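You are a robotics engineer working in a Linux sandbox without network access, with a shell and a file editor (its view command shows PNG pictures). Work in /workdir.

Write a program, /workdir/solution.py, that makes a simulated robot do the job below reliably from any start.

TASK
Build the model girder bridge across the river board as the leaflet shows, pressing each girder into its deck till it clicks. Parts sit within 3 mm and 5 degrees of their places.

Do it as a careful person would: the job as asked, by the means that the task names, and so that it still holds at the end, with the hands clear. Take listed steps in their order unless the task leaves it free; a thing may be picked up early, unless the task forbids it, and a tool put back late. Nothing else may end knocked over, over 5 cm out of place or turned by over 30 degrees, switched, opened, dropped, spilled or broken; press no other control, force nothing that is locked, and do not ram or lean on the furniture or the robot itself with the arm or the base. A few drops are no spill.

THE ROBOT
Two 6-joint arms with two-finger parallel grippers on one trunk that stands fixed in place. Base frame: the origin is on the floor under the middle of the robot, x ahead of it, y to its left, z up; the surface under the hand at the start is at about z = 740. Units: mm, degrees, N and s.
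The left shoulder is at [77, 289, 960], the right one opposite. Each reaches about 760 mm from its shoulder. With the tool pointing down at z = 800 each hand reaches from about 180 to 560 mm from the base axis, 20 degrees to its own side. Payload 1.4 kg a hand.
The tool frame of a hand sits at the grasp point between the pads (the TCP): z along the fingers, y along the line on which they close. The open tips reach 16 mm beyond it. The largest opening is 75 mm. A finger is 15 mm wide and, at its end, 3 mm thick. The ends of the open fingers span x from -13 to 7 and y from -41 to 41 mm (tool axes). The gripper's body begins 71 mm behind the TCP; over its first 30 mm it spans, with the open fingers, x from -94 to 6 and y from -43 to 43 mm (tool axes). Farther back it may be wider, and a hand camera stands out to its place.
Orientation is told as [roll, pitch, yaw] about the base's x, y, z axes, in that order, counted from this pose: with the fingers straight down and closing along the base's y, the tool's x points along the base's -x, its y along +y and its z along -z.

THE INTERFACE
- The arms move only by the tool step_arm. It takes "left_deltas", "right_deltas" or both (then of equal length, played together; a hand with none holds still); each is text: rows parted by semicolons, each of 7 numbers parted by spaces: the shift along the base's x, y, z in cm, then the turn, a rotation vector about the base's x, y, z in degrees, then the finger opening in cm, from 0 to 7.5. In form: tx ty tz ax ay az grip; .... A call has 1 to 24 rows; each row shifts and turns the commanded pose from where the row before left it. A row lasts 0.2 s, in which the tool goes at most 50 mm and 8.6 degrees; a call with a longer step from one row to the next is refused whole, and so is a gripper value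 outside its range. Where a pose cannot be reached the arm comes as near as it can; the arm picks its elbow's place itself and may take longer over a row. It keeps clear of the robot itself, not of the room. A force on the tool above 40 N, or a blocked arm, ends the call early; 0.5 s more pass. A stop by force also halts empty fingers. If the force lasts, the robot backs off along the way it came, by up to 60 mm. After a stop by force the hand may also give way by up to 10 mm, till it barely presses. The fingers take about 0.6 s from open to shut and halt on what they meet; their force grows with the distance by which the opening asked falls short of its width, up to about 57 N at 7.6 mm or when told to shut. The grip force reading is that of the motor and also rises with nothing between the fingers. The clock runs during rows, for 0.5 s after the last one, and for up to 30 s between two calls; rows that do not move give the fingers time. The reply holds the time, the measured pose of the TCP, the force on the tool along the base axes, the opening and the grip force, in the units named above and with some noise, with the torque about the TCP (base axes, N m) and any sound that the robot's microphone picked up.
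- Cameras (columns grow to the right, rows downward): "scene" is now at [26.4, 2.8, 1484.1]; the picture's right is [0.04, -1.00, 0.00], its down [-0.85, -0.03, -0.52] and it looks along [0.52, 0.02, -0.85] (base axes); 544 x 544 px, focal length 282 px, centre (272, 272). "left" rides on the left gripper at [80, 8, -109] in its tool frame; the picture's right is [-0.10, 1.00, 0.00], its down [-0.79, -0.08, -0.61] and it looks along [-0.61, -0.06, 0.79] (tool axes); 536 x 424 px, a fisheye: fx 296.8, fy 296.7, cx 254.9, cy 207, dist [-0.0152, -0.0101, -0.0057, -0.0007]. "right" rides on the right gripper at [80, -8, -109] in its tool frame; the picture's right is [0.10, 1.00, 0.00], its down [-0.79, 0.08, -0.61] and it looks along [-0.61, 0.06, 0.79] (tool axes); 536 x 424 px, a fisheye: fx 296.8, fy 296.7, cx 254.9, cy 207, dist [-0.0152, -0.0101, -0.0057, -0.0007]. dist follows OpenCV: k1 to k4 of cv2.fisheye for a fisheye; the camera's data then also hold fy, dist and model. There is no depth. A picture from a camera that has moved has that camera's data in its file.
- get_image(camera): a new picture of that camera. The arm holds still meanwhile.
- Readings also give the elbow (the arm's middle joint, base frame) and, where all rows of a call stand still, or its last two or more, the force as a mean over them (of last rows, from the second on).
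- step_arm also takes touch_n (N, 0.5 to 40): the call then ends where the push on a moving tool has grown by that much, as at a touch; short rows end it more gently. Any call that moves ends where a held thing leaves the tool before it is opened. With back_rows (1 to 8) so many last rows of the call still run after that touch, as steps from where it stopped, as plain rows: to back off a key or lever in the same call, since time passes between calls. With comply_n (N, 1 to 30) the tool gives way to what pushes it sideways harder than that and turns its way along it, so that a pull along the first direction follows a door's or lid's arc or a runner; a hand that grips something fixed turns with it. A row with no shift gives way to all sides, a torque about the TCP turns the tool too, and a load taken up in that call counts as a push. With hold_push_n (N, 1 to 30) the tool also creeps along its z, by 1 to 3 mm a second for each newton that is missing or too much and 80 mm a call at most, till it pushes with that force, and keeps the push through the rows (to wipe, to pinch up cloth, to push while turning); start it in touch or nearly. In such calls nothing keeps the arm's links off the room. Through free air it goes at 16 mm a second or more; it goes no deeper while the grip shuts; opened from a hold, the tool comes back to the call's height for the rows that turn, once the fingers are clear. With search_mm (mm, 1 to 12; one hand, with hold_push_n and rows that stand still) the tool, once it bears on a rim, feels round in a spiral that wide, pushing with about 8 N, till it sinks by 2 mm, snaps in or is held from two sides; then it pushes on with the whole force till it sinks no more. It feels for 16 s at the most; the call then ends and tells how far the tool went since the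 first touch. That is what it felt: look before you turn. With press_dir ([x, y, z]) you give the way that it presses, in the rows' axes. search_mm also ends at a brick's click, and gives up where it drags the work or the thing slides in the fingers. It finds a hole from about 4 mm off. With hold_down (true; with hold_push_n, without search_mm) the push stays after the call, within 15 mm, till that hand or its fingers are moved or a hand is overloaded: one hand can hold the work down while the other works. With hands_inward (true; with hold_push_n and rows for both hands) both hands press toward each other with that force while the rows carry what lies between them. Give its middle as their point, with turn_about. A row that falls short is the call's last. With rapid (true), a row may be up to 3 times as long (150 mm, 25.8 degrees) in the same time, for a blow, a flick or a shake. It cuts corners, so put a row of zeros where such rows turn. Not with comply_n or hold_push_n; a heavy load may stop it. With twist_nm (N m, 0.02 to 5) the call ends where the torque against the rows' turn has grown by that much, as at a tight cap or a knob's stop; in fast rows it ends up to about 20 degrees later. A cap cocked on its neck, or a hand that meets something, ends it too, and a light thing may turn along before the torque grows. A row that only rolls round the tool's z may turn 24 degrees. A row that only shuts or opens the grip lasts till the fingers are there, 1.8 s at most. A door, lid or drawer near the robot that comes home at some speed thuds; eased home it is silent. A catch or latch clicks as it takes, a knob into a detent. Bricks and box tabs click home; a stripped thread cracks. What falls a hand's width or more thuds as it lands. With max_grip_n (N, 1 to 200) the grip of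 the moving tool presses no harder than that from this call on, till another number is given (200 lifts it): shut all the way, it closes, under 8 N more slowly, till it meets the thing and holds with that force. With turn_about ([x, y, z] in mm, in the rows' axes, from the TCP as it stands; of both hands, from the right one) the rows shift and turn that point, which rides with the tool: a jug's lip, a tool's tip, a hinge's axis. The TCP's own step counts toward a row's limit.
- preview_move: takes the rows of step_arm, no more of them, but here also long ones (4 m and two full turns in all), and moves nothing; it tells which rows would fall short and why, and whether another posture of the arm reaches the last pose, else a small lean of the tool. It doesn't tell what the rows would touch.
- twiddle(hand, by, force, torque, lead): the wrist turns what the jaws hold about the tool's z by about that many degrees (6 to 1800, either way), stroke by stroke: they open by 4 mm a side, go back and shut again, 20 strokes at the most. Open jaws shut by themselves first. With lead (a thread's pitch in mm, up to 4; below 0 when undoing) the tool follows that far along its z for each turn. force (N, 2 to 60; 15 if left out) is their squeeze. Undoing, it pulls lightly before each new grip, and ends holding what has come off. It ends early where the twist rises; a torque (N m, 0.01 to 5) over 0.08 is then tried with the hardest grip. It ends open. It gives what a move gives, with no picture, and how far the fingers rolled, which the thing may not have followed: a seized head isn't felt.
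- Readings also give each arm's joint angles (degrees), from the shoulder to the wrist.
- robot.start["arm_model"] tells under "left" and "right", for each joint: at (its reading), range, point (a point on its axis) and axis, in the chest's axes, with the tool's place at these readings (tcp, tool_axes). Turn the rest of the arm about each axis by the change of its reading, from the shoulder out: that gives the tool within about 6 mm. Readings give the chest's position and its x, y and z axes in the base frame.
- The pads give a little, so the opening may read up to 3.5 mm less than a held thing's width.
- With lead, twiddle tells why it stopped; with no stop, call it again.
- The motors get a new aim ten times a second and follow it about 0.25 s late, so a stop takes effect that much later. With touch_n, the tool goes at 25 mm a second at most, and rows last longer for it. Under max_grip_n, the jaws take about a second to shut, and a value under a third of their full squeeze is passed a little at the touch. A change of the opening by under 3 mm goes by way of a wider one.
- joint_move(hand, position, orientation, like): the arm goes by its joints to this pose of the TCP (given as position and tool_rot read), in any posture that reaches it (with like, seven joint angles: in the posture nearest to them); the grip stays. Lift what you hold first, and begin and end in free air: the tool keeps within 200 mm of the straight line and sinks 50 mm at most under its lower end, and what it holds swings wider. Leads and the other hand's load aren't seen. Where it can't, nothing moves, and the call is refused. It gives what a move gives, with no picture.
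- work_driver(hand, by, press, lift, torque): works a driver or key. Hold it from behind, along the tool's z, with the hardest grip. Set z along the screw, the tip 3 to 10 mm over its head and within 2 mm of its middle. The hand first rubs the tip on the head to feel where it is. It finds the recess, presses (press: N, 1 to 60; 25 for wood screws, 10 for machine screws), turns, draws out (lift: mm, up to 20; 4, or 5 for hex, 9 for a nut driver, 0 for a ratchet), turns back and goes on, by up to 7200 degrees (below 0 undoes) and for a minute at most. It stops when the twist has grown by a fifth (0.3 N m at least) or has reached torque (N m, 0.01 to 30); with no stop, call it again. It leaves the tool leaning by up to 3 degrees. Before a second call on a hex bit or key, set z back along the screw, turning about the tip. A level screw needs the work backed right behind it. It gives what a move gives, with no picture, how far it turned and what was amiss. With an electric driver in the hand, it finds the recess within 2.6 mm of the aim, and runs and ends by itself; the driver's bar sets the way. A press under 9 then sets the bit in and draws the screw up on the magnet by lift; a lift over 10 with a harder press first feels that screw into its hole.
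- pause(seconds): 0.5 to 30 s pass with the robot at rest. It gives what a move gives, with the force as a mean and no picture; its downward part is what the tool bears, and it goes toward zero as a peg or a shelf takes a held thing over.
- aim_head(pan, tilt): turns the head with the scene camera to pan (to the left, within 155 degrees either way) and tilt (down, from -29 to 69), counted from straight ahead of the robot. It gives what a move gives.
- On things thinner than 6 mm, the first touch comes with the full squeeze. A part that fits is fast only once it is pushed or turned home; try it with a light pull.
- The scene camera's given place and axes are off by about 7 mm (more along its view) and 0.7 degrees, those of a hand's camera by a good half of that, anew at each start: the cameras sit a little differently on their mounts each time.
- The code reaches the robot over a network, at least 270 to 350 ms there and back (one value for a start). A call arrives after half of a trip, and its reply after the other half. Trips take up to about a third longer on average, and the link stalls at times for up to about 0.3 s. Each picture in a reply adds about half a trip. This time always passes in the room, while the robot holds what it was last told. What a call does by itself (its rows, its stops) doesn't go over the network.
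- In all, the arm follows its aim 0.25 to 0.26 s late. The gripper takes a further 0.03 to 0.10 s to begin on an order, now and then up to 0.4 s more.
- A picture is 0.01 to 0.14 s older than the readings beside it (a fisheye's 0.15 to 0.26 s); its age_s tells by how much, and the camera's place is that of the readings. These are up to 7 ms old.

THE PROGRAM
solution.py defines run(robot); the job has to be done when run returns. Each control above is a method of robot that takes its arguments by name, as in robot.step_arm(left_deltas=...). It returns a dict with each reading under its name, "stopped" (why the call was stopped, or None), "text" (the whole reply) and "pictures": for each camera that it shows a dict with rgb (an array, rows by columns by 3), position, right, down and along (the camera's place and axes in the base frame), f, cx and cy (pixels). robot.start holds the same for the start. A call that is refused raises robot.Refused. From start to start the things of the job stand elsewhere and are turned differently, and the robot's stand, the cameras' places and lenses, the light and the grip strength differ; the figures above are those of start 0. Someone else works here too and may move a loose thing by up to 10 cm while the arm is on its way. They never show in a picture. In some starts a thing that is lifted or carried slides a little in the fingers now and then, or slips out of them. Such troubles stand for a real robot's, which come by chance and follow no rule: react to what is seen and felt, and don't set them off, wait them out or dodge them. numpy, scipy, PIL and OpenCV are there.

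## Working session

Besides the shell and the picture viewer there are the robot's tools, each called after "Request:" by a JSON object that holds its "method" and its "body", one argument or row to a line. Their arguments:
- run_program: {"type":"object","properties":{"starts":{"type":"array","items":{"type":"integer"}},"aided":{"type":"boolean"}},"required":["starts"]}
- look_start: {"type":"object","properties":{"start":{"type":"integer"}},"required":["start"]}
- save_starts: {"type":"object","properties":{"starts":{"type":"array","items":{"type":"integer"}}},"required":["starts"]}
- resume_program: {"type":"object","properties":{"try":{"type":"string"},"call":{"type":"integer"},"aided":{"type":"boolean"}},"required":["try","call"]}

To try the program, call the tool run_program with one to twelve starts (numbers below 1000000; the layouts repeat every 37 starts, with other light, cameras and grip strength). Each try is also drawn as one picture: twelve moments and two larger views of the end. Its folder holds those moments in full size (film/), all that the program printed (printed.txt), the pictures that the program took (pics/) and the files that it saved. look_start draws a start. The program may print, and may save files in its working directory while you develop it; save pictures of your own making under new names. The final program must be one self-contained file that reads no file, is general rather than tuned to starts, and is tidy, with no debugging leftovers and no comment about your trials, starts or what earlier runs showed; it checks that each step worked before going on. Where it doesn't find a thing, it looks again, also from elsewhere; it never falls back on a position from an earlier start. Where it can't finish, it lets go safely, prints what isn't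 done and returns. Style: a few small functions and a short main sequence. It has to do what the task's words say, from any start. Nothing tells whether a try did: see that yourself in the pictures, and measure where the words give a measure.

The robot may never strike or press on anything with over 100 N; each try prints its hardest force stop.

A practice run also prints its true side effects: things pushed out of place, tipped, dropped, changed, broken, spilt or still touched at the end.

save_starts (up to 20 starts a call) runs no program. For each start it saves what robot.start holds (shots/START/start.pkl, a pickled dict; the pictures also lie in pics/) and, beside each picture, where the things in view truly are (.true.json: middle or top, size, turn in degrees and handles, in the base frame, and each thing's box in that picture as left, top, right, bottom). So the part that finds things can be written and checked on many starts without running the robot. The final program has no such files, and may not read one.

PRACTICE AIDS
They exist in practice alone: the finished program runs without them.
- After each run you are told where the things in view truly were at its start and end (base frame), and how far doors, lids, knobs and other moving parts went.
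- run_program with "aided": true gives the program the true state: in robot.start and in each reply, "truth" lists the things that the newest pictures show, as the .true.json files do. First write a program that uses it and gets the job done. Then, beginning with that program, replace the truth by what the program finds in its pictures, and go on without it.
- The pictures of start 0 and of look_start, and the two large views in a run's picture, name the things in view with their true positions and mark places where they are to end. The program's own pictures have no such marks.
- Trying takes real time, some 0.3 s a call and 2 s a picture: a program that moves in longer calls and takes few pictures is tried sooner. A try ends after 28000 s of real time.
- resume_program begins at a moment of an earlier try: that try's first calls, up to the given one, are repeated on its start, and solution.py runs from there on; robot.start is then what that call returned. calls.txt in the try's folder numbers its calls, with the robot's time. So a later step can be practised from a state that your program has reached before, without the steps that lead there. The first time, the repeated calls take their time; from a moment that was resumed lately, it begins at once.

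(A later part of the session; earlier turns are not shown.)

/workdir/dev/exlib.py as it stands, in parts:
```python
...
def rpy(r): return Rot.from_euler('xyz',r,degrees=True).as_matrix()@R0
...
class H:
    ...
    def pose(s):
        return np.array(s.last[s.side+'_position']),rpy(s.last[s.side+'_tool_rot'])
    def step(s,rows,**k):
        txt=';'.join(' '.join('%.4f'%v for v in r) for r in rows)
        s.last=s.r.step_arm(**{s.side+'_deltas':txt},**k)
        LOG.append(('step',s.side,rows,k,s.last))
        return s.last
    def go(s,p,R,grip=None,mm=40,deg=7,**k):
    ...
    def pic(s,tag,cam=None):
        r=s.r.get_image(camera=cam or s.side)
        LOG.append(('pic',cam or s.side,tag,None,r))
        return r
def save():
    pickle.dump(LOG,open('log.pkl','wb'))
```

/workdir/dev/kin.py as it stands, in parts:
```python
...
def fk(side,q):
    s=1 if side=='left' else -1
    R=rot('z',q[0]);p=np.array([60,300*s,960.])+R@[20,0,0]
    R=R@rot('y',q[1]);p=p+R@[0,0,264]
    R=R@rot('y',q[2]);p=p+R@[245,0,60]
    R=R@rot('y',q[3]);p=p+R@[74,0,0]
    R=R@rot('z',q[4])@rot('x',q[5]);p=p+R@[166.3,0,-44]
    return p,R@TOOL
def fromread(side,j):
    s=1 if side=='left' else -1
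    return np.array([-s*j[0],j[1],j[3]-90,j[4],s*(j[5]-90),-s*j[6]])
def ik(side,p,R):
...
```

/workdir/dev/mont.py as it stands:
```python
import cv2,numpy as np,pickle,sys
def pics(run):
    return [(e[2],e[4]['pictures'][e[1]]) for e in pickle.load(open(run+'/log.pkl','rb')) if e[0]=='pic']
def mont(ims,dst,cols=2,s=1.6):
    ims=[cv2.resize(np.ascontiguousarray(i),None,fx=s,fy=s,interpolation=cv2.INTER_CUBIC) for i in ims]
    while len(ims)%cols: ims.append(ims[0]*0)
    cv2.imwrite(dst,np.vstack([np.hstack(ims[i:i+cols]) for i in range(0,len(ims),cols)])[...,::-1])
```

View /workdir/v/a.png

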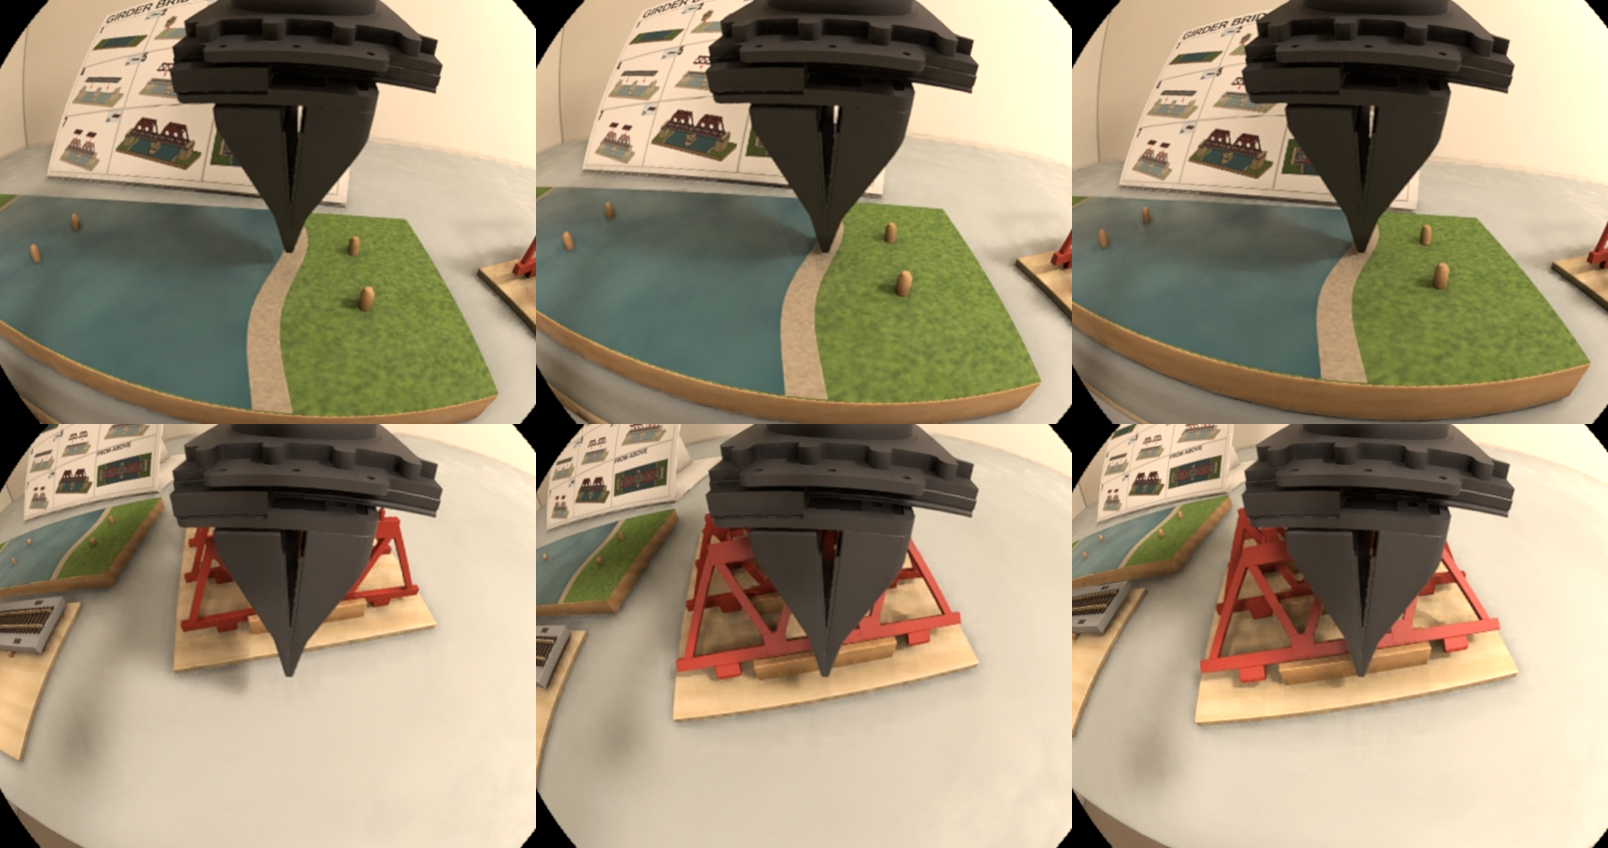

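```bash
cd /workdir/dev; python3 - <<'E'
from kin import *
from exlib import rpy
L=pickle.load(open('../runs/006_start0/log.pkl','rb'))
for e in L[:17]:
    if e[0]!='step' or e[1]=='left': continue
    r=e[4]; print(r['t'],r['right_position'],r['right_tool_rot'],r['right_ft_force'],r['right_ft_torque'],r['right_joint angles'],r['right_grip_width'],r['right_grasp_force'])
# joint-space command error for the small steps
cp=np.array([400,-150,880.]);R=rpy([0,0,0])
for e in L[-42:]:
    cp=cp+np.array(e[2][0][:3])*10; r=e[4]
    p=np.array(r['right_position']);Q=rpy(r['right_tool_rot'])
    print(cp,p-cp,ik('right',p,Q)-ik('right',cp,R), r['right_ft_force'])
E
```

```text
4.1 [449.2, -150.4, 900.7] [0.3, -29.8, 0.1] [-2.3, -1.7, 2.4] [0.0, 0.09, 0.02] [23.3, 17.9, 0.0, 104.1, 30.1, 101.0, 20.4] 0.1 38.1
6.4 [566.1, -120.2, 792.3] [0.4, -30.4, -0.6] [-6.8, -2.9, 0.1] [0.02, -0.1, -0.07] [21.3, 51.6, 0.0, 75.8, 23.9, 100.5, 19.1] 0.1 38.3
8.7 [565.0, -120.7, 784.8] [0.2, -30.0, -0.5] [-2.2, -0.8, 1.0] [-0.01, -0.03, -0.05] [21.3, 52.4, 0.0, 75.9, 23.4, 100.5, 19.1] 0.1 37.8
12.1 [559.4, -117.0, 782.8] [1.1, -35.8, -1.0] [3.6, -0.2, 11.1] [0.01, 0.11, 0.09] [22.4, 48.2, 0.0, 86.9, 11.0, 102.3, 19.3] 0.1 38.2
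14.7 [536.0, -122.4, 882.0] [-0.5, -29.9, 0.3] [-0.6, -0.9, -2.4] [-0.02, -0.07, 0.03] [22.5, 38.8, 0.0, 76.9, 36.4, 101.4, 19.6] 0.1 38.4
17.1 [399.2, -367.4, 902.4] [0.2, -0.5, -0.8] [-1.8, 0.1, 0.4] [-0.03, -0.01, -0.06] [-10.2, 27.1, 0.0, 88.6, 63.9, 89.8, -9.4] 0.1 37.8
18.6 [384.3, -388.4, 792.8] [0.2, -0.2, -0.6] [-3.7, 1.9, 1.3] [-0.04, -0.03, -0.05] [-13.7, 34.9, 0.0, 103.5, 41.5, 89.7, -13.1] 0.1 38.3
20.3 [420.4, -397.3, 793.5] [0.6, 0.7, -0.4] [-5.7, 2.0, 2.3] [-0.04, -0.08, -0.03] [-13.7, 42.5, 0.0, 90.1, 48.3, 89.6, -13.3] 0.1 38.0
22.3 [426.4, -399.0, 782.9] [0.3, -0.4, -0.4] [-0.7, -0.2, 1.7] [-0.04, -0.22, -0.03] [-13.7, 43.9, 0.0, 90.1, 45.7, 89.6, -13.3] 0.1 37.6
[ 401. -150.  880.] [-1.1  0.2  1.8] [ 0.24 -0.49  0.32 -0.03 -0.29 -0.16] [-3.9, -1.6, -1.4]
[ 402. -150.  880.] [-0.7 -0.3  2.3] [ 0.16 -0.58  0.32 -0.04 -0.33 -0.14] [-3.9, -1.6, -0.1]
[ 403. -150.  880.] [-1.3  0.   2.8] [ 0.23 -0.7   0.41 -0.   -0.33 -0.07] [-4.4, -1.9, -0.1]
[ 404. -150.  880.] [-1.  -0.3  2.3] [ 0.16 -0.65  0.43 -0.09 -0.33 -0.04] [-3.9, -1.1, 0.4]
[ 405. -150.  880.] [-1.   0.3  2.1] [ 0.23 -0.49  0.25  0.03 -0.29  0.03] [-5.1, -0.8, -0.7]
[ 406. -150.  880.] [-2.  -0.1  2.3] [ 0.22 -0.75  0.62 -0.08 -0.29  0.02] [-3.8, -1.2, -0.5]
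[ 407. -150.  880.] [-1.6  0.   2.2] [ 0.21 -0.66  0.5  -0.05 -0.29  0.11] [-3.8, -1.6, 1.1]
[ 406. -150.  880.] [-1.1  0.4  2.6] [ 0.23 -0.54  0.21  0.12 -0.29  0.13] [1.5, 0.9, 0.9]
[ 405. -150.  880.] [-1.2 -0.5  1.5] [ 0.13 -0.36  0.21  0.16 -0.32  0.03] [3.1, 1.6, -0.1]
[ 404. -150.  880.] [-1.5 -0.5  1.3] [ 0.17 -0.18  0.01  0.41 -0.34 -0.03] [5.6, 2.0, -1.1]
[ 403. -150.  880.] [-2.2 -0.9  0.4] [ 0.14 -0.22  0.31  0.25 -0.3  -0.06] [3.3, 2.3, -0.4]
[ 402. -150.  880.] [-1.2 -0.9  0.5] [ 0.09 -0.02 -0.05  0.4  -0.3  -0.11] [2.5, 1.2, -1.3]
[ 401. -150.  880.] [-2.1 -0.8  1.4] [ 0.15 -0.24  0.1   0.48 -0.3  -0.15] [5.3, 3.4, 0.2]
[ 400. -150.  880.] [-2.2 -1.3  0.4] [ 0.08 -0.16  0.21  0.37 -0.27 -0.22] [4.6, 1.5, 0.0]
[ 400. -149.  880.] [-2.9 -1.4  0.5] [ 0.1  -0.32  0.45  0.3  -0.26 -0.2 ] [2.7, 0.9, -0.7]
[ 400. -148.  880.] [-2.2 -1.2  0.7] [ 0.12 -0.35  0.41  0.17 -0.34 -0.18] [-1.7, -1.1, -0.8]
[ 400. -147.  880.] [-2.  -1.   1.4] [ 0.12 -0.45  0.4   0.16 -0.28 -0.18] [-2.2, -1.1, -0.8]
[ 400. -146.  880.] [-1.7 -1.8  1.4] [ 0.01 -0.45  0.4   0.16 -0.28 -0.39] [-4.5, -2.1, 0.1]
[ 400. -145.  880.] [-1.2 -1.1  2.3] [ 0.06 -0.56  0.33  0.12 -0.26 -0.24] [-3.2, -1.8, -1.4]
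[ 400. -144.  880.] [-0.8 -1.6  2.6] [-0.   -0.62  0.34  0.08 -0.3  -0.4 ] [-4.3, -2.4, -0.7]
[ 400. -143.  880.] [-0.4 -1.2  2.4] [ 0.03 -0.49  0.18  0.11 -0.3  -0.37] [-4.1, -3.0, -0.2]
[ 400. -144.  880.] [-0.7 -0.5  2.1] [ 0.12 -0.49  0.24  0.05 -0.3  -0.18] [-0.1, -1.1, 1.8]
[ 400. -145.  880.] [-1.  -0.8  1.5] [ 0.1  -0.33  0.16  0.19 -0.32 -0.1 ] [-0.8, -0.4, 0.3]
[ 400. -146.  880.] [-0.7 -0.4  1.5] [ 0.12 -0.24  0.02  0.24 -0.32  0.02] [2.5, 1.3, 1.0]
[ 400. -147.  880.] [-0.8  0.6  1.4] [ 0.26 -0.17 -0.07  0.26 -0.32  0.16] [2.1, 0.0, 0.2]
[ 400. -148.  880.] [-1.4 -0.2  1.4] [ 0.2  -0.24  0.07  0.33 -0.37  0.2 ] [6.3, 2.6, -0.7]
[ 400. -149.  880.] [-1.5  0.2  1.3] [ 0.23 -0.14 -0.06  0.44 -0.33  0.33] [3.6, 2.4, 0.2]
[ 400. -150.  880.] [-2.3 -0.1  1. ] [ 0.2  -0.23  0.18  0.39 -0.3   0.4 ] [5.3, 3.2, -0.2]
[ 400. -150.  879.] [-2.6  0.   1.1] [ 0.23 -0.29  0.25  0.38 -0.3   0.43] [3.2, 2.2, 0.4]
[ 400. -150.  878.] [-2.4  0.   1.9] [ 0.22 -0.3   0.07  0.56 -0.3   0.42] [-2.7, -1.0, -0.8]
[ 400. -150.  877.] [-2.  -0.6  1.9] [ 0.14 -0.35  0.14  0.45 -0.33  0.34] [2.3, 2.0, 1.3]
[ 400. -150.  876.] [-2.1 -0.2  2.2] [ 0.21 -0.45  0.21  0.39 -0.37  0.41] [2.2, 1.2, 1.7]
[ 400. -150.  875.] [-2.  -0.1  2.9] [ 0.22 -0.46  0.06  0.55 -0.37  0.42] [1.5, 0.5, 1.5]
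[ 400. -150.  874.] [-1.6 -0.1  3.2] [ 0.18 -0.52  0.07  0.47 -0.32  0.38] [0.7, 0.5, 1.3]
[ 400. -150.  873.] [-1.5  0.2  3.7] [ 0.21 -0.51 -0.07  0.6  -0.32  0.41] [-0.5, 0.1, 0.7]
[ 400. -150.  874.] [-1.5  0.1  2.7] [ 0.2  -0.46  0.09  0.39 -0.32  0.4 ] [-0.1, 0.2, 1.0]
[ 400. -150.  875.] [-1.9 -0.3  1.7] [ 0.19 -0.39  0.23  0.31 -0.37  0.39] [-2.5, 0.0, -0.3]
[ 400. -150.  876.] [-1.2 -0.2  1.4] [ 0.15 -0.34  0.2   0.16 -0.32  0.25] [-3.3, -0.5, -1.4]
[ 400. -150.  877.] [-1.3  0.   0.6] [ 0.18 -0.3   0.32 -0.   -0.32  0.28] [-0.9, 0.0, -1.7]
[ 400. -150.  878.] [-1.6 -0.5  0. ] [ 0.15 -0.25  0.4  -0.   -0.37  0.35] [-2.6, -1.7, -2.1]
[ 400. -150.  879.] [-1.5 -0.3  0.4] [ 0.18 -0.23  0.27  0.1  -0.37  0.28] [-0.9, 0.1, -2.6]
[ 400. -150.  880.] [-1.3 -0.2 -0.7] [ 0.14 -0.15  0.41 -0.15 -0.28  0.24] [0.0, -0.3, -0.7]
```

```bash
cd /workdir; cat dev/exlib.py > solution.py; cat >> solution.py <<'E'
def run(robot):
    L=H(robot,'left');R=H(robot,'right')
    def extra(r):
        print('   ',[l[:60] for l in r['text'].split('\n') if not l.startswith(('t:','left_','right_','chest','head')) and 'joints allow' not in l], r['right_position'], r['right_tool_rot'],r['right_ft_force'],r['right_ft_torque'],r['right_joint angles'])
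    def tr():
        r=R.pic('s','scene')
        print([(t['name'][:9],t['centre'],t['yaw']) for t in r['truth'] if 'board' in t['name']])
    try:
        L.go([300,400,950],rpy([0,0,0]))
        R.go([450,-150,900],rpy([0,-30,0]),grip=0)
        R.go([490,-170,790],rpy([0,-30,0]))
        r=R.step([[0,0,-0.3,0,0,0,0]]*14,touch_n=9); extra(r)
        r=R.step([[0,0,0.7,0,0,0,0]]); extra(r)
        R.pic('touch')
        for i in range(8):
            r=R.step([[0.5,0,0,0,0,0,0]]*3); extra(r)
            tr()
        r=R.step([[-2,0,0,0,0,0,0]]*2+[[0,0,3,0,0,0,0]]*4); extra(r)
        R.cp,R.cR=R.pose()
        R.go([340,-280,880],rpy([0,0,0]))
        R.go([340,-255,790],rpy([0,0,0]))
        r=R.step([[0,0,-0.3,0,0,0,0]]*14,touch_n=9); extra(r)
        r=R.step([[0,0,0.4,0,0,0,0]]); extra(r)
        R.pic('touch')
        for i in range(7):
            r=R.step([[0,0.5,0,0,0,0,0]]*4); extra(r)
            tr()
        r=R.step([[0,-2,0,0,0,0,0]]*2+[[0,0,3,0,0,0,0]]*4); extra(r)
    finally:
        save()
E
```

```text
(no output)
```

Request:
{"method": "run_program", "body": {
  "starts": [5],
  "aided": true
}}

```text
start 5: the program ran to its end; ended at 55 s after 43 calls; force stops 0; side effects: none; picture: runs/007_start5/film.png
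truly, at the start (base frame, mm): river board middle [594.0, -20.0, 755.0], turned -92.0 degrees; stone abutment middle [473.0, 492.0, 773.0], turned 11.0 degrees; stone abutment middle [398.0, 307.0, 779.0], turned 122.0 degrees; pointed pier footing middle [299.0, 284.0, 754.0], turned -16.0 degrees; stone pier middle [679.0, 266.0, 762.0], turned 71.0 degrees; top bracing middle [342.0, -95.0, 757.0], turned -90.0 degrees; top bracing middle [342.0, 55.0, 757.0], turned -90.0 degrees; bridge deck middle [428.0, -128.0, 760.0], turned -90.0 degrees; bridge deck middle [428.0, 88.0, 760.0], turned -90.0 degrees; lattice girder middle [453.0, -373.0, 787.0], turned -91.0 degrees; lattice girder middle [503.0, -374.0, 787.0], turned -91.0 degrees; lattice girder middle [553.0, -375.0, 787.0], turned -91.0 degrees; lattice girder middle [603.0, -375.0, 787.0], turned -91.0 degrees; deck board middle [385.0, -20.0, 746.0], turned -90.0 degrees; masonry board middle [495.0, 320.0, 743.0], turned -90.0 degrees; girder board middle [528.0, -374.0, 750.0], turned -91.0 degrees
truly, at the end (base frame, mm): river board middle [594.0, -20.0, 755.0], turned -92.0 degrees; stone abutment middle [473.0, 492.0, 773.0], turned 11.0 degrees; stone abutment middle [406.0, 349.0, 779.0], turned 118.0 degrees; pointed pier footing middle [299.0, 284.0, 754.0], turned -16.0 degrees; stone pier middle [679.0, 266.0, 762.0], turned 71.0 degrees; top bracing middle [345.0, -1.0, 757.0], turned -93.0 degrees; top bracing middle [354.0, 149.0, 757.0], turned -93.0 degrees; bridge deck middle [429.0, -38.0, 760.0], turned -94.0 degrees; bridge deck middle [442.0, 177.0, 760.0], turned -93.0 degrees; lattice girder middle [453.0, -373.0, 787.0], turned -91.0 degrees; lattice girder middle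 [503.0, -374.0, 787.0], turned -91.0 degrees; lattice girder middle [553.0, -375.0, 787.0], turned -91.0 degrees; lattice girder middle [603.0, -375.0, 787.0], turned -91.0 degrees; deck board middle [393.0, 73.0, 746.0], turned -94.0 degrees; masonry board middle [504.0, 357.0, 743.0], turned -94.0 degrees; girder board middle [528.0, -374.0, 750.0], turned -91.0 degrees
, -3.6] [-0.05, 0.06, -0.01] [7.5, 32.0, 0.0, 119.8, 28.3, 90.5, 7.9]
    ['stops so far: 1'] [341.6, -238.7, 756.1] [-0.7, -0.3, -0.2] [-2.3, -0.6, 0.4] [-0.03, -0.02, 0.02] [11.0, 32.2, 0.0, 119.2, 28.3, 90.7, 11.2]
[('river boa', [594.0, -20.0, 755.0], -92.0), ('girder bo', [528.0, -374.0, 750.0], -91.0), ('deck boar', [385.0, -20.0, 746.0], -90.0), ('masonry b', [495.0, 320.0, 743.0], -90.0)]
    ['stops so far: 1'] [341.1, -220.5, 757.7] [-1.0, -0.1, 0.0] [-3.7, -2.8, 1.8] [0.02, -0.04, 0.02] [14.2, 32.7, 0.0, 117.9, 29.5, 91.0, 14.2]
[('river boa', [594.0, -20.0, 755.0], -92.0), ('deck boar', [385.0, -14.0, 746.0], -90.0), ('girder bo', [528.0, -374.0, 750.0], -91.0), ('masonry b', [495.0, 320.0, 743.0], -90.0)]
    ['stops so far: 1'] [340.0, -201.8, 758.1] [-1.4, 0.4, 0.1] [-2.9, -3.6, 3.3] [0.0, -0.02, 0.04] [17.5, 33.7, 0.0, 116.0, 31.0, 91.2, 17.4]
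[('river boa', [594.0, -20.0, 755.0], -92.0), ('deck boar', [386.0, 2.0, 746.0], -91.0), ('girder bo', [528.0, -374.0, 750.0], -91.0), ('masonry b', [495.0, 320.0, 743.0], -90.0)]
    ['stops so far: 1'] [338.8, -182.4, 758.5] [-1.4, 0.2, 0.1] [-3.9, -5.0, 3.4] [0.07, -0.01, 0.04] [20.7, 34.4, 0.0, 114.7, 31.7, 91.3, 20.6]
[('river boa', [594.0, -20.0, 755.0], -92.0), ('deck boar', [388.0, 20.0, 746.0], -92.0), ('girder bo', [528.0, -374.0, 750.0], -91.0), ('masonry b', [495.0, 320.0, 743.0], -90.0)]
    ['stops so far: 1'] [337.2, -164.4, 758.1] [-2.2, 0.7, 0.2] [-0.1, -3.4, 3.9] [0.02, 0.01, 0.02] [23.8, 35.8, 0.0, 112.3, 33.4, 91.8, 23.6]
[('river boa', [594.0, -20.0, 755.0], -92.0), ('deck boar', [389.0, 37.0, 746.0], -92.0), ('girder bo', [528.0, -374.0, 750.0], -91.0), ('masonry b', [496.0, 324.0, 743.0], -92.0)]
    ['stops so far: 1'] [337.4, -145.7, 758.2] [-2.5, 0.8, 0.3] [-3.4, -4.9, 4.9] [0.05, -0.04, 0.03] [26.5, 37.3, 0.0, 109.5, 35.0, 91.9, 26.3]
[('river boa', [594.0, -20.0, 755.0], -92.0), ('deck boar', [391.0, 54.0, 746.0], -93.0), ('girder bo', [528.0, -374.0, 750.0], -91.0), ('masonry b', [500.0, 339.0, 743.0], -93.0)]
    ['stops so far: 1'] [336.8, -126.3, 757.7] [-2.5, 0.8, 0.2] [-2.2, -5.3, 4.0] [0.03, -0.03, -0.02] [29.3, 38.7, 0.0, 107.0, 36.2, 91.8, 29.1]
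[('river boa', [594.0, -20.0, 755.0], -92.0), ('deck boar', [393.0, 73.0, 746.0], -94.0), ('masonry b', [504.0, 357.0, 743.0], -94.0), ('girder bo', [528.0, -374.0, 750.0], -91.0)]
    ['stops so far: 1'] [338.3, -154.8, 873.1] [0.1, 0.3, -0.7] [0.3, 0.3, -2.0] [0.04, 0.01, -0.03] [24.1, 22.0, 0.0, 103.0, 55.2, 89.8, 24.8]
```

```bash
cd /workdir; cut -c1-230 runs/007_start5/printed.txt | head -34
```

```text
left go [300 400 950] err [-0.9  1.2  0.3] [0.3 0.1 0.2] stop None F [-5.1, -1.6, -1.6] j [-19.5, 6.7, 0.0, 104.3, 69.1, 90.3, -19.3] [] 2.5
right go [ 450 -150  900] err [1.1 0.7 1.5] [0.3 0.2 0.2] stop None F [-4.0, -1.7, -1.1] j [23.3, 18.3, 0.0, 103.3, 30.5, 100.9, 20.5] [] 5.6
right go [ 490 -170  790] err [ 2.1 -2.   0.5] [ 0.2  0.2 -0.5] stop None F [-5.1, -1.1, 2.4] j [18.3, 35.3, 0.0, 105.9, 10.2, 99.1, 16.5] [] 7.0
    ['stopped in row 12 (right hand): the force on the tool change'] [490.3, -170.5, 763.2] [0.1, -29.8, -0.4] [-0.4, -0.2, 1.9] [-0.02, 0.08, -0.01] [18.6, 39.0, 0.0, 107.4, 5.1, 99.2, 16.6]
    [] [490.0, -171.0, 768.0] [0.1, -29.8, -0.4] [-0.3, -0.9, -3.2] [-0.01, -0.09, -0.04] [18.5, 38.2, 0.0, 107.3, 5.9, 99.1, 16.6]
    [] [499.5, -170.4, 770.0] [-0.1, -28.7, -0.3] [-7.7, -0.2, 5.4] [-0.03, -0.09, -0.07] [18.1, 40.0, 0.0, 103.1, 9.5, 98.8, 16.2]
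[('river boa', [594.0, -20.0, 755.0], -92.0), ('deck boar', [385.0, -20.0, 746.0], -90.0), ('girder bo', [528.0, -374.0, 750.0], -91.0), ('masonry b', [495.0, 320.0, 743.0], -90.0)]
    [] [501.1, -171.3, 769.2] [-0.5, -25.1, 0.4] [-12.8, -0.4, 12.7] [-0.11, -0.08, -0.07] [17.6, 42.2, 0.0, 98.0, 15.9, 97.8, 15.7]
[('river boa', [594.0, -20.0, 755.0], -92.0), ('deck boar', [385.0, -20.0, 746.0], -90.0), ('girder bo', [528.0, -374.0, 750.0], -91.0), ('masonry b', [495.0, 320.0, 743.0], -90.0)]
    [] [502.0, -171.8, 768.2] [-0.9, -21.9, 0.9] [-17.3, -0.6, 21.6] [-0.03, -0.19, -0.09] [17.2, 44.4, 0.0, 93.3, 21.4, 96.9, 15.2]
[('river boa', [594.0, -20.0, 755.0], -92.0), ('deck boar', [385.0, -20.0, 746.0], -90.0), ('girder bo', [528.0, -374.0, 750.0], -91.0), ('masonry b', [495.0, 320.0, 743.0], -90.0)]
    [] [503.2, -172.4, 767.5] [-0.9, -18.9, 1.1] [-19.3, 0.5, 25.7] [-0.08, -0.15, -0.08] [16.8, 46.7, 0.0, 88.5, 26.8, 95.9, 14.9]
[('river boa', [594.0, -20.0, 755.0], -92.0), ('deck boar', [385.0, -20.0, 746.0], -90.0), ('girder bo', [528.0, -374.0, 750.0], -91.0), ('masonry b', [495.0, 320.0, 743.0], -90.0)]
    [] [504.6, -173.0, 767.4] [-0.7, -15.8, 1.3] [-20.7, 1.0, 27.2] [-0.1, -0.14, -0.06] [16.3, 49.2, 0.0, 83.5, 32.2, 94.7, 14.5]
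[('river boa', [594.0, -20.0, 755.0], -92.0), ('deck boar', [385.0, -20.0, 746.0], -90.0), ('girder bo', [528.0, -374.0, 750.0], -91.0), ('masonry b', [495.0, 320.0, 743.0], -90.0)]
    [] [506.1, -172.8, 767.0] [-0.7, -12.5, 1.3] [-23.0, 0.5, 27.8] [-0.03, -0.15, -0.04] [15.9, 52.3, 0.0, 77.4, 38.4, 93.9, 14.3]
[('river boa', [594.0, -20.0, 755.0], -92.0), ('deck boar', [385.0, -20.0, 746.0], -90.0), ('girder bo', [528.0, -374.0, 750.0], -91.0), ('masonry b', [495.0, 320.0, 743.0], -90.0)]
    [] [507.4, -173.2, 766.8] [-0.6, -9.4, 1.3] [-24.0, 1.6, 28.2] [-0.06, -0.1, -0.08] [15.5, 55.4, 0.0, 71.3, 44.2, 92.9, 14.1]
[('river boa', [594.0, -20.0, 755.0], -92.0), ('deck boar', [385.0, -20.0, 746.0], -90.0), ('girder bo', [528.0, -374.0, 750.0], -91.0), ('masonry b', [495.0, 320.0, 743.0], -90.0)]
    ['stops so far: 1', 'stopped in row 3 (right hand): the arm was blocked (hand on '] [490.9, -174.6, 767.0] [-0.4, -2.8, 1.3] [6.4, 3.0, -2.4] [0.04, 0.09, 0.02] [15.3, 58.3, 0.0, 66.3, 52.9, 91.1, 13.9]
[('river boa', [594.0, -20.0, 755.0], -92.0), ('deck boar', [385.0, -20.0, 746.0], -90.0), ('girder bo', [528.0, -374.0, 750.0], -91.0), ('masonry b', [495.0, 320.0, 743.0], -90.0)]
    ['stops so far: 1'] [467.2, -172.2, 882.5] [-0.2, -6.8, 1.6] [-1.7, -0.8, -2.1] [0.05, -0.03, 0.05] [16.6, 40.6, 0.0, 71.0, 61.9, 91.9, 14.9]
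right go [ 340 -280  880] err [ 0.7 -3.2  1.3] [-0.6  0.2 -0.7] stop None F [3.6, 1.1, 1.0] j [3.2, 15.8, 0.0, 109.6, 54.9, 90.6, 3.9] [] 31.4
right go [ 340 -255  790] err [ 2.5 -3.5  4.8] [-0.5 -0.2 -0.2] stop None F [-2.2, -1.4, 1.9] j [7.5, 25.9, 0.0, 117.9, 36.0, 90.5, 7.7] [] 32.8
    ['stops so far: 1'] [341.9, -258.2, 754.7] [-0.5, -0.1, -0.4] [-1.7, -0.5, 9.2] [0.03, -0.04, 0.0] [7.5, 32.2, 0.0, 119.8, 28.0, 90.5, 7.9]
    ['stops so far: 1'] [341.7, -258.2, 756.1] [-0.5, 0.0, -0.4] [4.4, -0.1, -3.6] [-0.05, 0.06, -0.01] [7.5, 32.0, 0.0, 119.8, 28.3, 90.5, 7.9]
    ['stops so far: 1'] [341.6, -238.7, 756.1] [-0.7, -0.3, -0.2] [-2.3, -0.6, 0.4] [-0.03, -0.02, 0.02] [11.0, 32.2, 0.0, 119.2, 28.3, 90.7, 11.2]
[('river boa', [594.0, -20.0, 755.0], -92.0), ('girder bo', [528.0, -374.0, 750.0], -91.0), ('deck boar', [385.0, -20.0, 746.0], -90.0), ('masonry b', [495.0, 320.0, 743.0], -90.0)]
    ['stops so far: 1'] [341.1, -220.5, 757.7] [-1.0, -0.1, 0.0] [-3.7, -2.8, 1.8] [0.02, -0.04, 0.02] [14.2, 32.7, 0.0, 117.9, 29.5, 91.0, 14.2]
[('river boa', [594.0, -20.0, 755.0], -92.0), ('deck boar', [385.0, -14.0, 746.0], -90.0), ('girder bo', [528.0, -374.0, 750.0], -91.0), ('masonry b', [495.0, 320.0, 743.0], -90.0)]
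    ['stops so far: 1'] [340.0, -201.8, 758.1] [-1.4, 0.4, 0.1] [-2.9, -3.6, 3.3] [0.0, -0.02, 0.04] [17.5, 33.7, 0.0, 116.0, 31.0, 91.2, 17.4]
[('river boa', [594.0, -20.0, 755.0], -92.0), ('deck boar', [386.0, 2.0, 746.0], -91.0), ('girder bo', [528.0, -374.0, 750.0], -91.0), ('masonry b', [495.0, 320.0, 743.0], -90.0)]
    ['stops so far: 1'] [338.8, -182.4, 758.5] [-1.4, 0.2, 0.1] [-3.9, -5.0, 3.4] [0.07, -0.01, 0.04] [20.7, 34.4, 0.0, 114.7, 31.7, 91.3, 20.6]
[('river boa', [594.0, -20.0, 755.0], -92.0), ('deck boar', [388.0, 20.0, 746.0], -92.0), ('girder bo', [528.0, -374.0, 750.0], -91.0), ('masonry b', [495.0, 320.0, 743.0], -90.0)]
```

```bash
cd /workdir; (cat dev/exlib.py; sed -n '1,/^def truth/p' dev/kin.py | head -n -1) > solution.py; cat >> solution.py <<'E'
KP=np.array([80,80,80,10,10,10.])
def jac(side,q):
    p0,_=fk(side,q)
    return np.array([(fk(side,q+np.eye(6)[i]*0.01)[0]-p0)/np.radians(0.01) for i in range(6)]).T/1000
def run(robot):
    L=H(robot,'left');R=H(robot,'right')
    def extra(r):
        print('   ',[l[:60] for l in r['text'].split('\n') if not l.startswith(('t:','left_','right_','chest','head')) and 'joints allow' not in l], r['right_position'], r['right_tool_rot'],r['right_ft_force'],r['right_ft_torque'],r['right_grip_width'])
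    def tr():
        r=R.pic('s','scene')
        print([(t['name'][:9],t['centre'],t['yaw']) for t in r['truth'] if 'river' in t['name']])
    try:
        L.go([300,400,950],rpy([0,0,0]))
        R.go([450,-150,900],rpy([0,-20,0]),grip=4)
        for dx in (0,-10,10):
            R.go([563+dx,-207,810],rpy([0,-20,0]),grip=4)
            R.pic('a')
            r=R.step([[0,0,-0.3,0,0,0,4]]*16,touch_n=10); extra(r)
            r=R.step([[0,0,0.3,0,0,0,4]]); extra(r)
            r=R.step([[0,0,0,0,0,0,0]]*5); extra(r)
            R.pic('grip')
            R.cp,R.cR=R.pose()
            if r['right_grip_width']>2: break
        R.grip=0
        q=ik('right',*R.pose())
        for F in (3,6,9,12,16,20):
            qc=q+np.degrees(jac('right',q).T@[-F,0,1]/KP)
            r=R.go(*fk('right',qc),mm=8); extra(r); tr()
            if r['right_grip_width']<2: break
        R.pic('grip')
        R.go(*fk('right',q))
        R.go(R.cp,R.cR,grip=4)
        R.go(R.cp+[0,0,100],R.cR)
    finally:
        save()
E
```

```text
(no output)
```

Request:
{"method": "run_program", "body": {
  "starts": [5],
  "aided": true
}}

```text
start 5: the program ran to its end; ended at 32 s after 24 calls; force stops 0; side effects: none; picture: runs/008_start5/film.png
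truly, at the start (base frame, mm): river board middle [594.0, -20.0, 755.0], turned -92.0 degrees; stone abutment middle [473.0, 492.0, 773.0], turned 11.0 degrees; stone abutment middle [398.0, 307.0, 779.0], turned 122.0 degrees; pointed pier footing middle [299.0, 284.0, 754.0], turned -16.0 degrees; stone pier middle [679.0, 266.0, 762.0], turned 71.0 degrees; top bracing middle [342.0, -95.0, 757.0], turned -90.0 degrees; top bracing middle [342.0, 55.0, 757.0], turned -90.0 degrees; bridge deck middle [428.0, -128.0, 760.0], turned -90.0 degrees; bridge deck middle [428.0, 88.0, 760.0], turned -90.0 degrees; lattice girder middle [453.0, -373.0, 787.0], turned -91.0 degrees; lattice girder middle [503.0, -374.0, 787.0], turned -91.0 degrees; lattice girder middle [553.0, -375.0, 787.0], turned -91.0 degrees; lattice girder middle [603.0, -375.0, 787.0], turned -91.0 degrees; deck board middle [385.0, -20.0, 746.0], turned -90.0 degrees; masonry board middle [495.0, 320.0, 743.0], turned -90.0 degrees; girder board middle [528.0, -374.0, 750.0], turned -91.0 degrees
truly, at the end (base frame, mm): river board middle [575.0, -25.0, 755.0], turned -96.0 degrees; stone abutment middle [473.0, 492.0, 773.0], turned 11.0 degrees; stone abutment middle [398.0, 307.0, 779.0], turned 122.0 degrees; pointed pier footing middle [299.0, 284.0, 754.0], turned -16.0 degrees; stone pier middle [679.0, 266.0, 762.0], turned 71.0 degrees; top bracing middle [327.0, -89.0, 757.0], turned -93.0 degrees; top bracing middle [334.0, 61.0, 757.0], turned -93.0 degrees; bridge deck middle [411.0, -126.0, 760.0], turned -93.0 degrees; bridge deck middle [422.0, 89.0, 760.0], turned -93.0 degrees; lattice girder middle [453.0, -373.0, 787.0], turned -91.0 degrees; lattice girder middle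 [503.0, -374.0, 787.0], turned -91.0 degrees; lattice girder middle [553.0, -375.0, 787.0], turned -91.0 degrees; lattice girder middle [603.0, -375.0, 787.0], turned -91.0 degrees; girder board middle [528.0, -374.0, 750.0], turned -91.0 degrees; masonry board middle [495.0, 320.0, 743.0], turned -90.0 degrees; deck board middle [372.0, -16.0, 746.0], turned -94.0 degrees
(right hand): the force on the tool change'] [563.6, -207.6, 782.0] [-0.1, -20.1, -0.2] [0.3, -0.6, 1.5] [0.0, 0.06, -0.01] 40.0
    [] [563.9, -207.5, 782.6] [-0.1, -20.2, -0.2] [4.6, 1.1, 0.0] [-0.02, 0.0, 0.01] 40.0
    [] [564.2, -201.3, 782.9] [1.4, -20.4, -0.1] [-4.0, 0.5, -0.4] [0.08, -0.08, 0.03] 5.5
right go [ 544.8 -201.5  778.2] err [13.7  0.5  4.2] [ 0.4 -3.1 -0.2] stop None F [8.8, 3.3, 0.2] j [11.0, 54.6, 0.0, 70.0, 36.5, 92.1, 10.5] [] 16.3
    [] [558.5, -201.0, 782.4] [1.5, -19.1, 0.0] [8.8, 3.3, 0.2] [0.07, -0.02, 0.05] 5.5
[('river boa', [592.0, -21.0, 755.0], -93.0)]
right go [ 522.  -202.7  771.2] err [31.5  3.3  8.7] [ 0.7 -6.8 -0.3] stop None F [-0.6, 0.3, 3.4] j [11.3, 55.0, 0.0, 69.4, 37.9, 92.1, 10.5] [] 18.3
    [] [553.5, -199.4, 779.9] [1.3, -17.7, 0.3] [-0.6, 0.3, 3.4] [0.06, -0.15, 0.01] 5.5
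[('river boa', [590.0, -21.0, 755.0], -93.0)]
right go [ 499.1 -204.   766.2] err [52.   5.7 12.1] [  1.2 -12.1  -0.4] stop None F [10.1, 1.8, 10.2] j [11.5, 54.4, 0.0, 71.2, 36.6, 92.0, 10.5] [] 20.3
    [] [551.1, -198.3, 778.3] [1.3, -17.9, 0.5] [10.1, 1.8, 10.2] [0.03, -0.03, 0.06] 5.5
[('river boa', [590.0, -21.0, 755.0], -93.0)]
right go [ 476.2 -205.4  763.2] err [71.9  7.6 12.6] [  1.6 -16.8  -0.6] stop None F [14.4, 1.8, 13.4] j [11.6, 54.5, 0.0, 71.4, 36.8, 92.1, 10.5] [] 22.2
    [] [548.1, -197.8, 775.8] [1.2, -17.4, 0.6] [14.4, 1.8, 13.4] [0.0, -0.02, 0.05] 5.5
[('river boa', [590.0, -21.0, 755.0], -93.0)]
right go [ 446.2 -207.5  762.3] err [94.2 10.  11.1] [  2.3 -21.9  -0.7] stop None F [14.0, 1.5, 18.9] j [11.7, 54.6, 0.0, 71.7, 38.1, 91.8, 10.5] [] 24.3
    [] [540.4, -197.5, 773.4] [1.2, -15.7, 0.8] [14.0, 1.5, 18.9] [0.03, -0.28, 0.04] 5.5
[('river boa', [587.0, -21.0, 755.0], -94.0)]
right go [ 417.1 -209.7  764.9] err [71.1 12.8  2.2] [  3.  -16.7  -0.7] stop None F [19.8, 4.0, 23.2] j [12.2, 55.0, 0.0, 72.6, 48.5, 89.5, 11.0] [] 26.6
    [] [488.2, -196.9, 767.1] [1.3, -3.7, 1.2] [19.8, 4.0, 23.2] [-0.04, 0.11, -0.02] 5.6
[('river boa', [556.0, -23.0, 755.0], -101.0)]
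right go [ 564.2 -201.3  782.9] err [-33.4  -1.7  -3.9] [-0.2  8.5  1. ] stop None F [-12.6, -1.0, 1.3] j [11.0, 55.1, 0.0, 69.0, 44.0, 90.8, 9.9] [] 29.4
right go [ 564.2 -201.3  782.9] err [-1.7 -4.2  0.1] [-0.9  0.9  0.5] stop None F [3.0, 0.7, 0.1] j [10.8, 54.9, 0.0, 69.2, 36.6, 92.9, 9.6] [] 30.7
right go [ 564.2 -201.3  882.9] err [ 0.7 -3.4 -2.3] [-1.2  0.4  0.1] stop None F [-6.4, -1.9, -1.0] j [11.0, 49.8, 0.0, 55.9, 54.6, 93.5, 9.9] [] 32.3
```

```bash
cd /workdir; cut -c1-200 runs/008_start5/printed.txt | head -20;  cd dev; python3 - <<'E'
from mont import *
P=[p for p in pics('../runs/008_start5') if p[0]!='s']
g=lambda i:np.clip(P[i][1]['rgb'][::-1,::-1]*1.2,0,255).astype('u1')
mont([g(i) for i in (0,1,-1)],'../v/a.png',3,1.0)
E
```

```text
left go [300 400 950] err [-0.9  1.2  0.3] [0.3 0.1 0.2] stop None F [-5.1, -1.6, -1.6] j [-19.5, 6.7, 0.0, 104.3, 69.1, 90.3, -19.3] [] 2.5
right go [ 450 -150  900] err [1.8 1.3 1. ] [0.1 0.1 0.2] stop None F [3.7, 2.0, 0.0] j [21.8, 26.0, 0.0, 90.2, 45.1, 97.2, 20.5] [] 5.7
right go [ 563 -207  810] err [ 4.  -1.6  1.7] [-0.  -0.5 -0.4] stop None F [-7.8, -1.3, 1.0] j [10.6, 52.6, 0.0, 66.7, 40.5, 93.8, 10.3] [] 7.3
    ['stopped in row 13 (right hand): the force on the tool change'] [563.6, -207.6, 782.0] [-0.1, -20.1, -0.2] [0.3, -0.6, 1.5] [0.0, 0.06, -0.01] 40.0
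    [] [563.9, -207.5, 782.6] [-0.1, -20.2, -0.2] [4.6, 1.1, 0.0] [-0.02, 0.0, 0.01] 40.0
    [] [564.2, -201.3, 782.9] [1.4, -20.4, -0.1] [-4.0, 0.5, -0.4] [0.08, -0.08, 0.03] 5.5
right go [ 544.8 -201.5  778.2] err [13.7  0.5  4.2] [ 0.4 -3.1 -0.2] stop None F [8.8, 3.3, 0.2] j [11.0, 54.6, 0.0, 70.0, 36.5, 92.1, 10.5] [] 16.3
    [] [558.5, -201.0, 782.4] [1.5, -19.1, 0.0] [8.8, 3.3, 0.2] [0.07, -0.02, 0.05] 5.5
[('river boa', [592.0, -21.0, 755.0], -93.0)]
right go [ 522.  -202.7  771.2] err [31.5  3.3  8.7] [ 0.7 -6.8 -0.3] stop None F [-0.6, 0.3, 3.4] j [11.3, 55.0, 0.0, 69.4, 37.9, 92.1, 10.5] [] 18.3
    [] [553.5, -199.4, 779.9] [1.3, -17.7, 0.3] [-0.6, 0.3, 3.4] [0.06, -0.15, 0.01] 5.5
[('river boa', [590.0, -21.0, 755.0], -93.0)]
right go [ 499.1 -204.   766.2] err [52.   5.7 12.1] [  1.2 -12.1  -0.4] stop None F [10.1, 1.8, 10.2] j [11.5, 54.4, 0.0, 71.2, 36.6, 92.0, 10.5] [] 20.3
    [] [551.1, -198.3, 778.3] [1.3, -17.9, 0.5] [10.1, 1.8, 10.2] [0.03, -0.03, 0.06] 5.5
[('river boa', [590.0, -21.0, 755.0], -93.0)]
right go [ 476.2 -205.4  763.2] err [71.9  7.6 12.6] [  1.6 -16.8  -0.6] stop None F [14.4, 1.8, 13.4] j [11.6, 54.5, 0.0, 71.4, 36.8, 92.1, 10.5] [] 22.2
    [] [548.1, -197.8, 775.8] [1.2, -17.4, 0.6] [14.4, 1.8, 13.4] [0.0, -0.02, 0.05] 5.5
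[('river boa', [590.0, -21.0, 755.0], -93.0)]
right go [ 446.2 -207.5  762.3] err [94.2 10.  11.1] [  2.3 -21.9  -0.7] stop None F [14.0, 1.5, 18.9] j [11.7, 54.6, 0.0, 71.7, 38.1, 91.8, 10.5] [] 24.3
    [] [540.4, -197.5, 773.4] [1.2, -15.7, 0.8] [14.0, 1.5, 18.9] [0.03, -0.28, 0.04] 5.5
```

View /workdir/v/a.png

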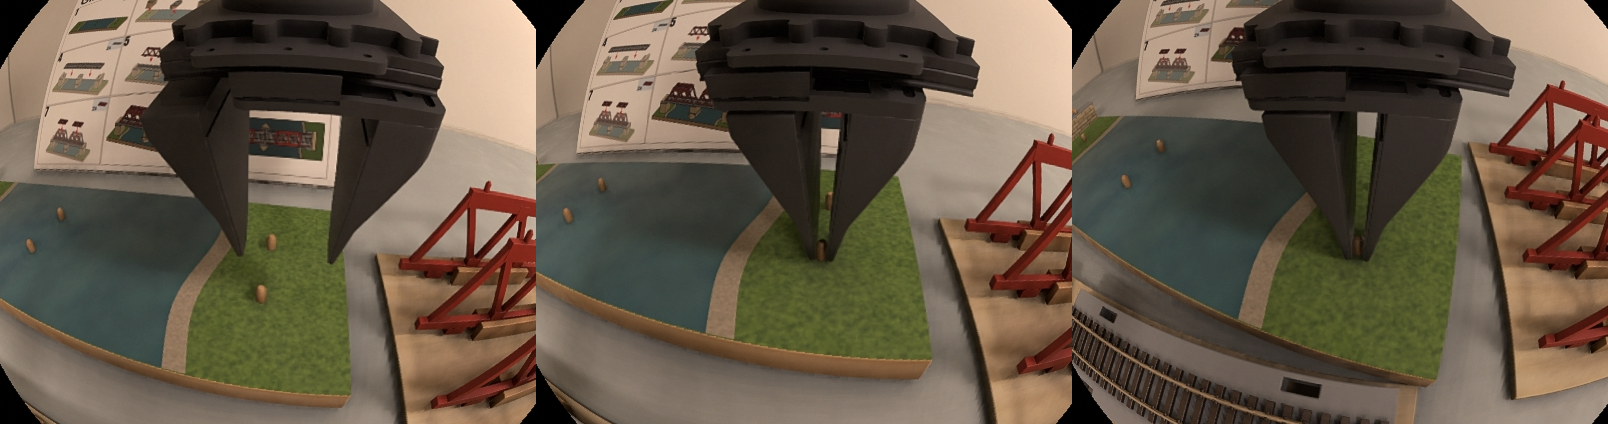

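```bash
cd /workdir/dev; python3 - <<'E'
from kin import *
from exlib import rpy
def jac6(side,q):
    p0,R0=fk(side,q); J=[]
    for i in range(6):
        p,R=fk(side,q+np.eye(6)[i]*0.01)
        J.append(np.r_[(p-p0)/1000,Rot.from_matrix(R@R0.T).as_rotvec()]/np.radians(0.01))
    return np.array(J).T
def replay(run,i0,cp,cR,n):
    L=[e for e in pickle.load(open(run+'/log.pkl','rb')) if e[0]=='step' and e[1]=='right']
    if cp is None: cp,cR=np.array(L[i0-1][4]['right_position']),rpy(L[i0-1][4]['right_tool_rot'])
    for e in L[i0:i0+n]:
        for row in e[2]:
            cp=cp+np.array(row[:3])*10; cR=Rot.from_rotvec(row[3:6],degrees=True).as_matrix()@cR
        r=e[4]; q=fromread('right',r['right_joint angles']); qc=ik('right',cp,cR)
        tau=-jac6('right',q).T@np.r_[r['right_ft_force'],r['right_ft_torque']]
        print(r['t'],'dq',qc-q,'tau',tau,'F',r['right_ft_force'])
replay('../runs/008_start5',5,np.array([563.6,-207.6,785.]),rpy([0,-20,0]),8)
print()
replay('../runs/007_start5',3,None,None,8)
E
```

```text
16.3 dq [-0.07 -0.01 -0.08  3.65 -1.01 -0.42] tau [-0.82  1.78  3.16  2.28 -0.33 -0.12] F [8.8, 3.3, 0.2]
18.3 dq [-0.16 -0.03  1.25  6.27 -0.49 -0.42] tau [-0.22  1.71  0.89  0.14 -0.11 -0.02] F [-0.6, 0.3, 3.4]
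20.3 dq [-0.15  0.94  0.19 11.59 -0.06 -0.43] tau [ 0.09  6.81  6.2   2.85 -0.01 -0.03] F [10.1, 1.8, 10.2]
22.2 dq [-0.04  1.22  0.73 15.4   0.57 -0.44] tau [ 0.54  9.1   8.44  3.93  0.16 -0.03] F [14.4, 1.8, 13.4]
24.3 dq [ 0.14  1.62  1.42 19.45  0.97 -0.44] tau [ 0.67 11.81  9.88  4.12  0.2  -0.03] F [14.0, 1.5, 18.9]
26.6 dq [-0.09  1.71  1.52 14.4  -0.64 -0.94] tau [ 0.34 13.53 11.57  4.16 -0.15 -0.2 ] F [19.8, 4.0, 23.2]
29.4 dq [-0.28 -0.54  0.4  -7.63 -2.85  0.19] tau [-0.89 -2.14 -4.32 -3.52 -0.56  0.12] F [-12.6, -1.0, 1.3]
30.7 dq [-0.08 -0.34  0.2  -0.23 -0.75  0.49] tau [-0.15  0.54  0.98  0.69 -0.11  0.03] F [3.0, 0.7, 0.1]

11.4 dq [ 0.06 -0.23 -0.14  0.5  -0.09 -0.01] tau [ 0.39 -1.4  -1.   -0.3   0.14  0.01] F [-0.3, -0.9, -3.2]
13.3 dq [-0.19  0.31 -0.3  -1.17 -0.08 -0.19] tau [-0.84  1.03 -1.37 -1.25 -0.17 -0.04] F [-7.7, -0.2, 5.4]
15.3 dq [-0.3   0.55  0.23 -5.52 -0.79 -0.22] tau [-1.4   3.26 -1.4  -2.13 -0.26  0.  ] F [-12.8, -0.4, 12.7]
17.2 dq [-0.47  0.88  0.13 -8.83 -1.42 -0.23] tau [-1.86  6.47 -0.67 -2.84 -0.42 -0.04] F [-17.3, -0.6, 21.6]
19.1 dq [ -0.6    1.23  -0.14 -11.88  -2.17  -0.4 ] tau [-2.61  7.93 -0.33 -3.44 -0.69 -0.07] F [-19.3, 0.5, 25.7]
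21.1 dq [ -0.6    1.54  -0.54 -14.74  -3.12  -0.44] tau [-3.02  8.35 -0.46 -4.08 -0.9  -0.08] F [-20.7, 1.0, 27.2]
23.1 dq [ -0.67   1.44  -0.26 -18.18  -3.7   -0.66] tau [-3.09  8.22 -1.14 -5.01 -1.04 -0.06] F [-23.0, 0.5, 27.8]
25.0 dq [ -0.72   1.6   -0.52 -20.93  -4.48  -0.85] tau [-3.68  8.27 -1.26 -5.58 -1.3  -0.15] F [-24.0, 1.6, 28.2]
```

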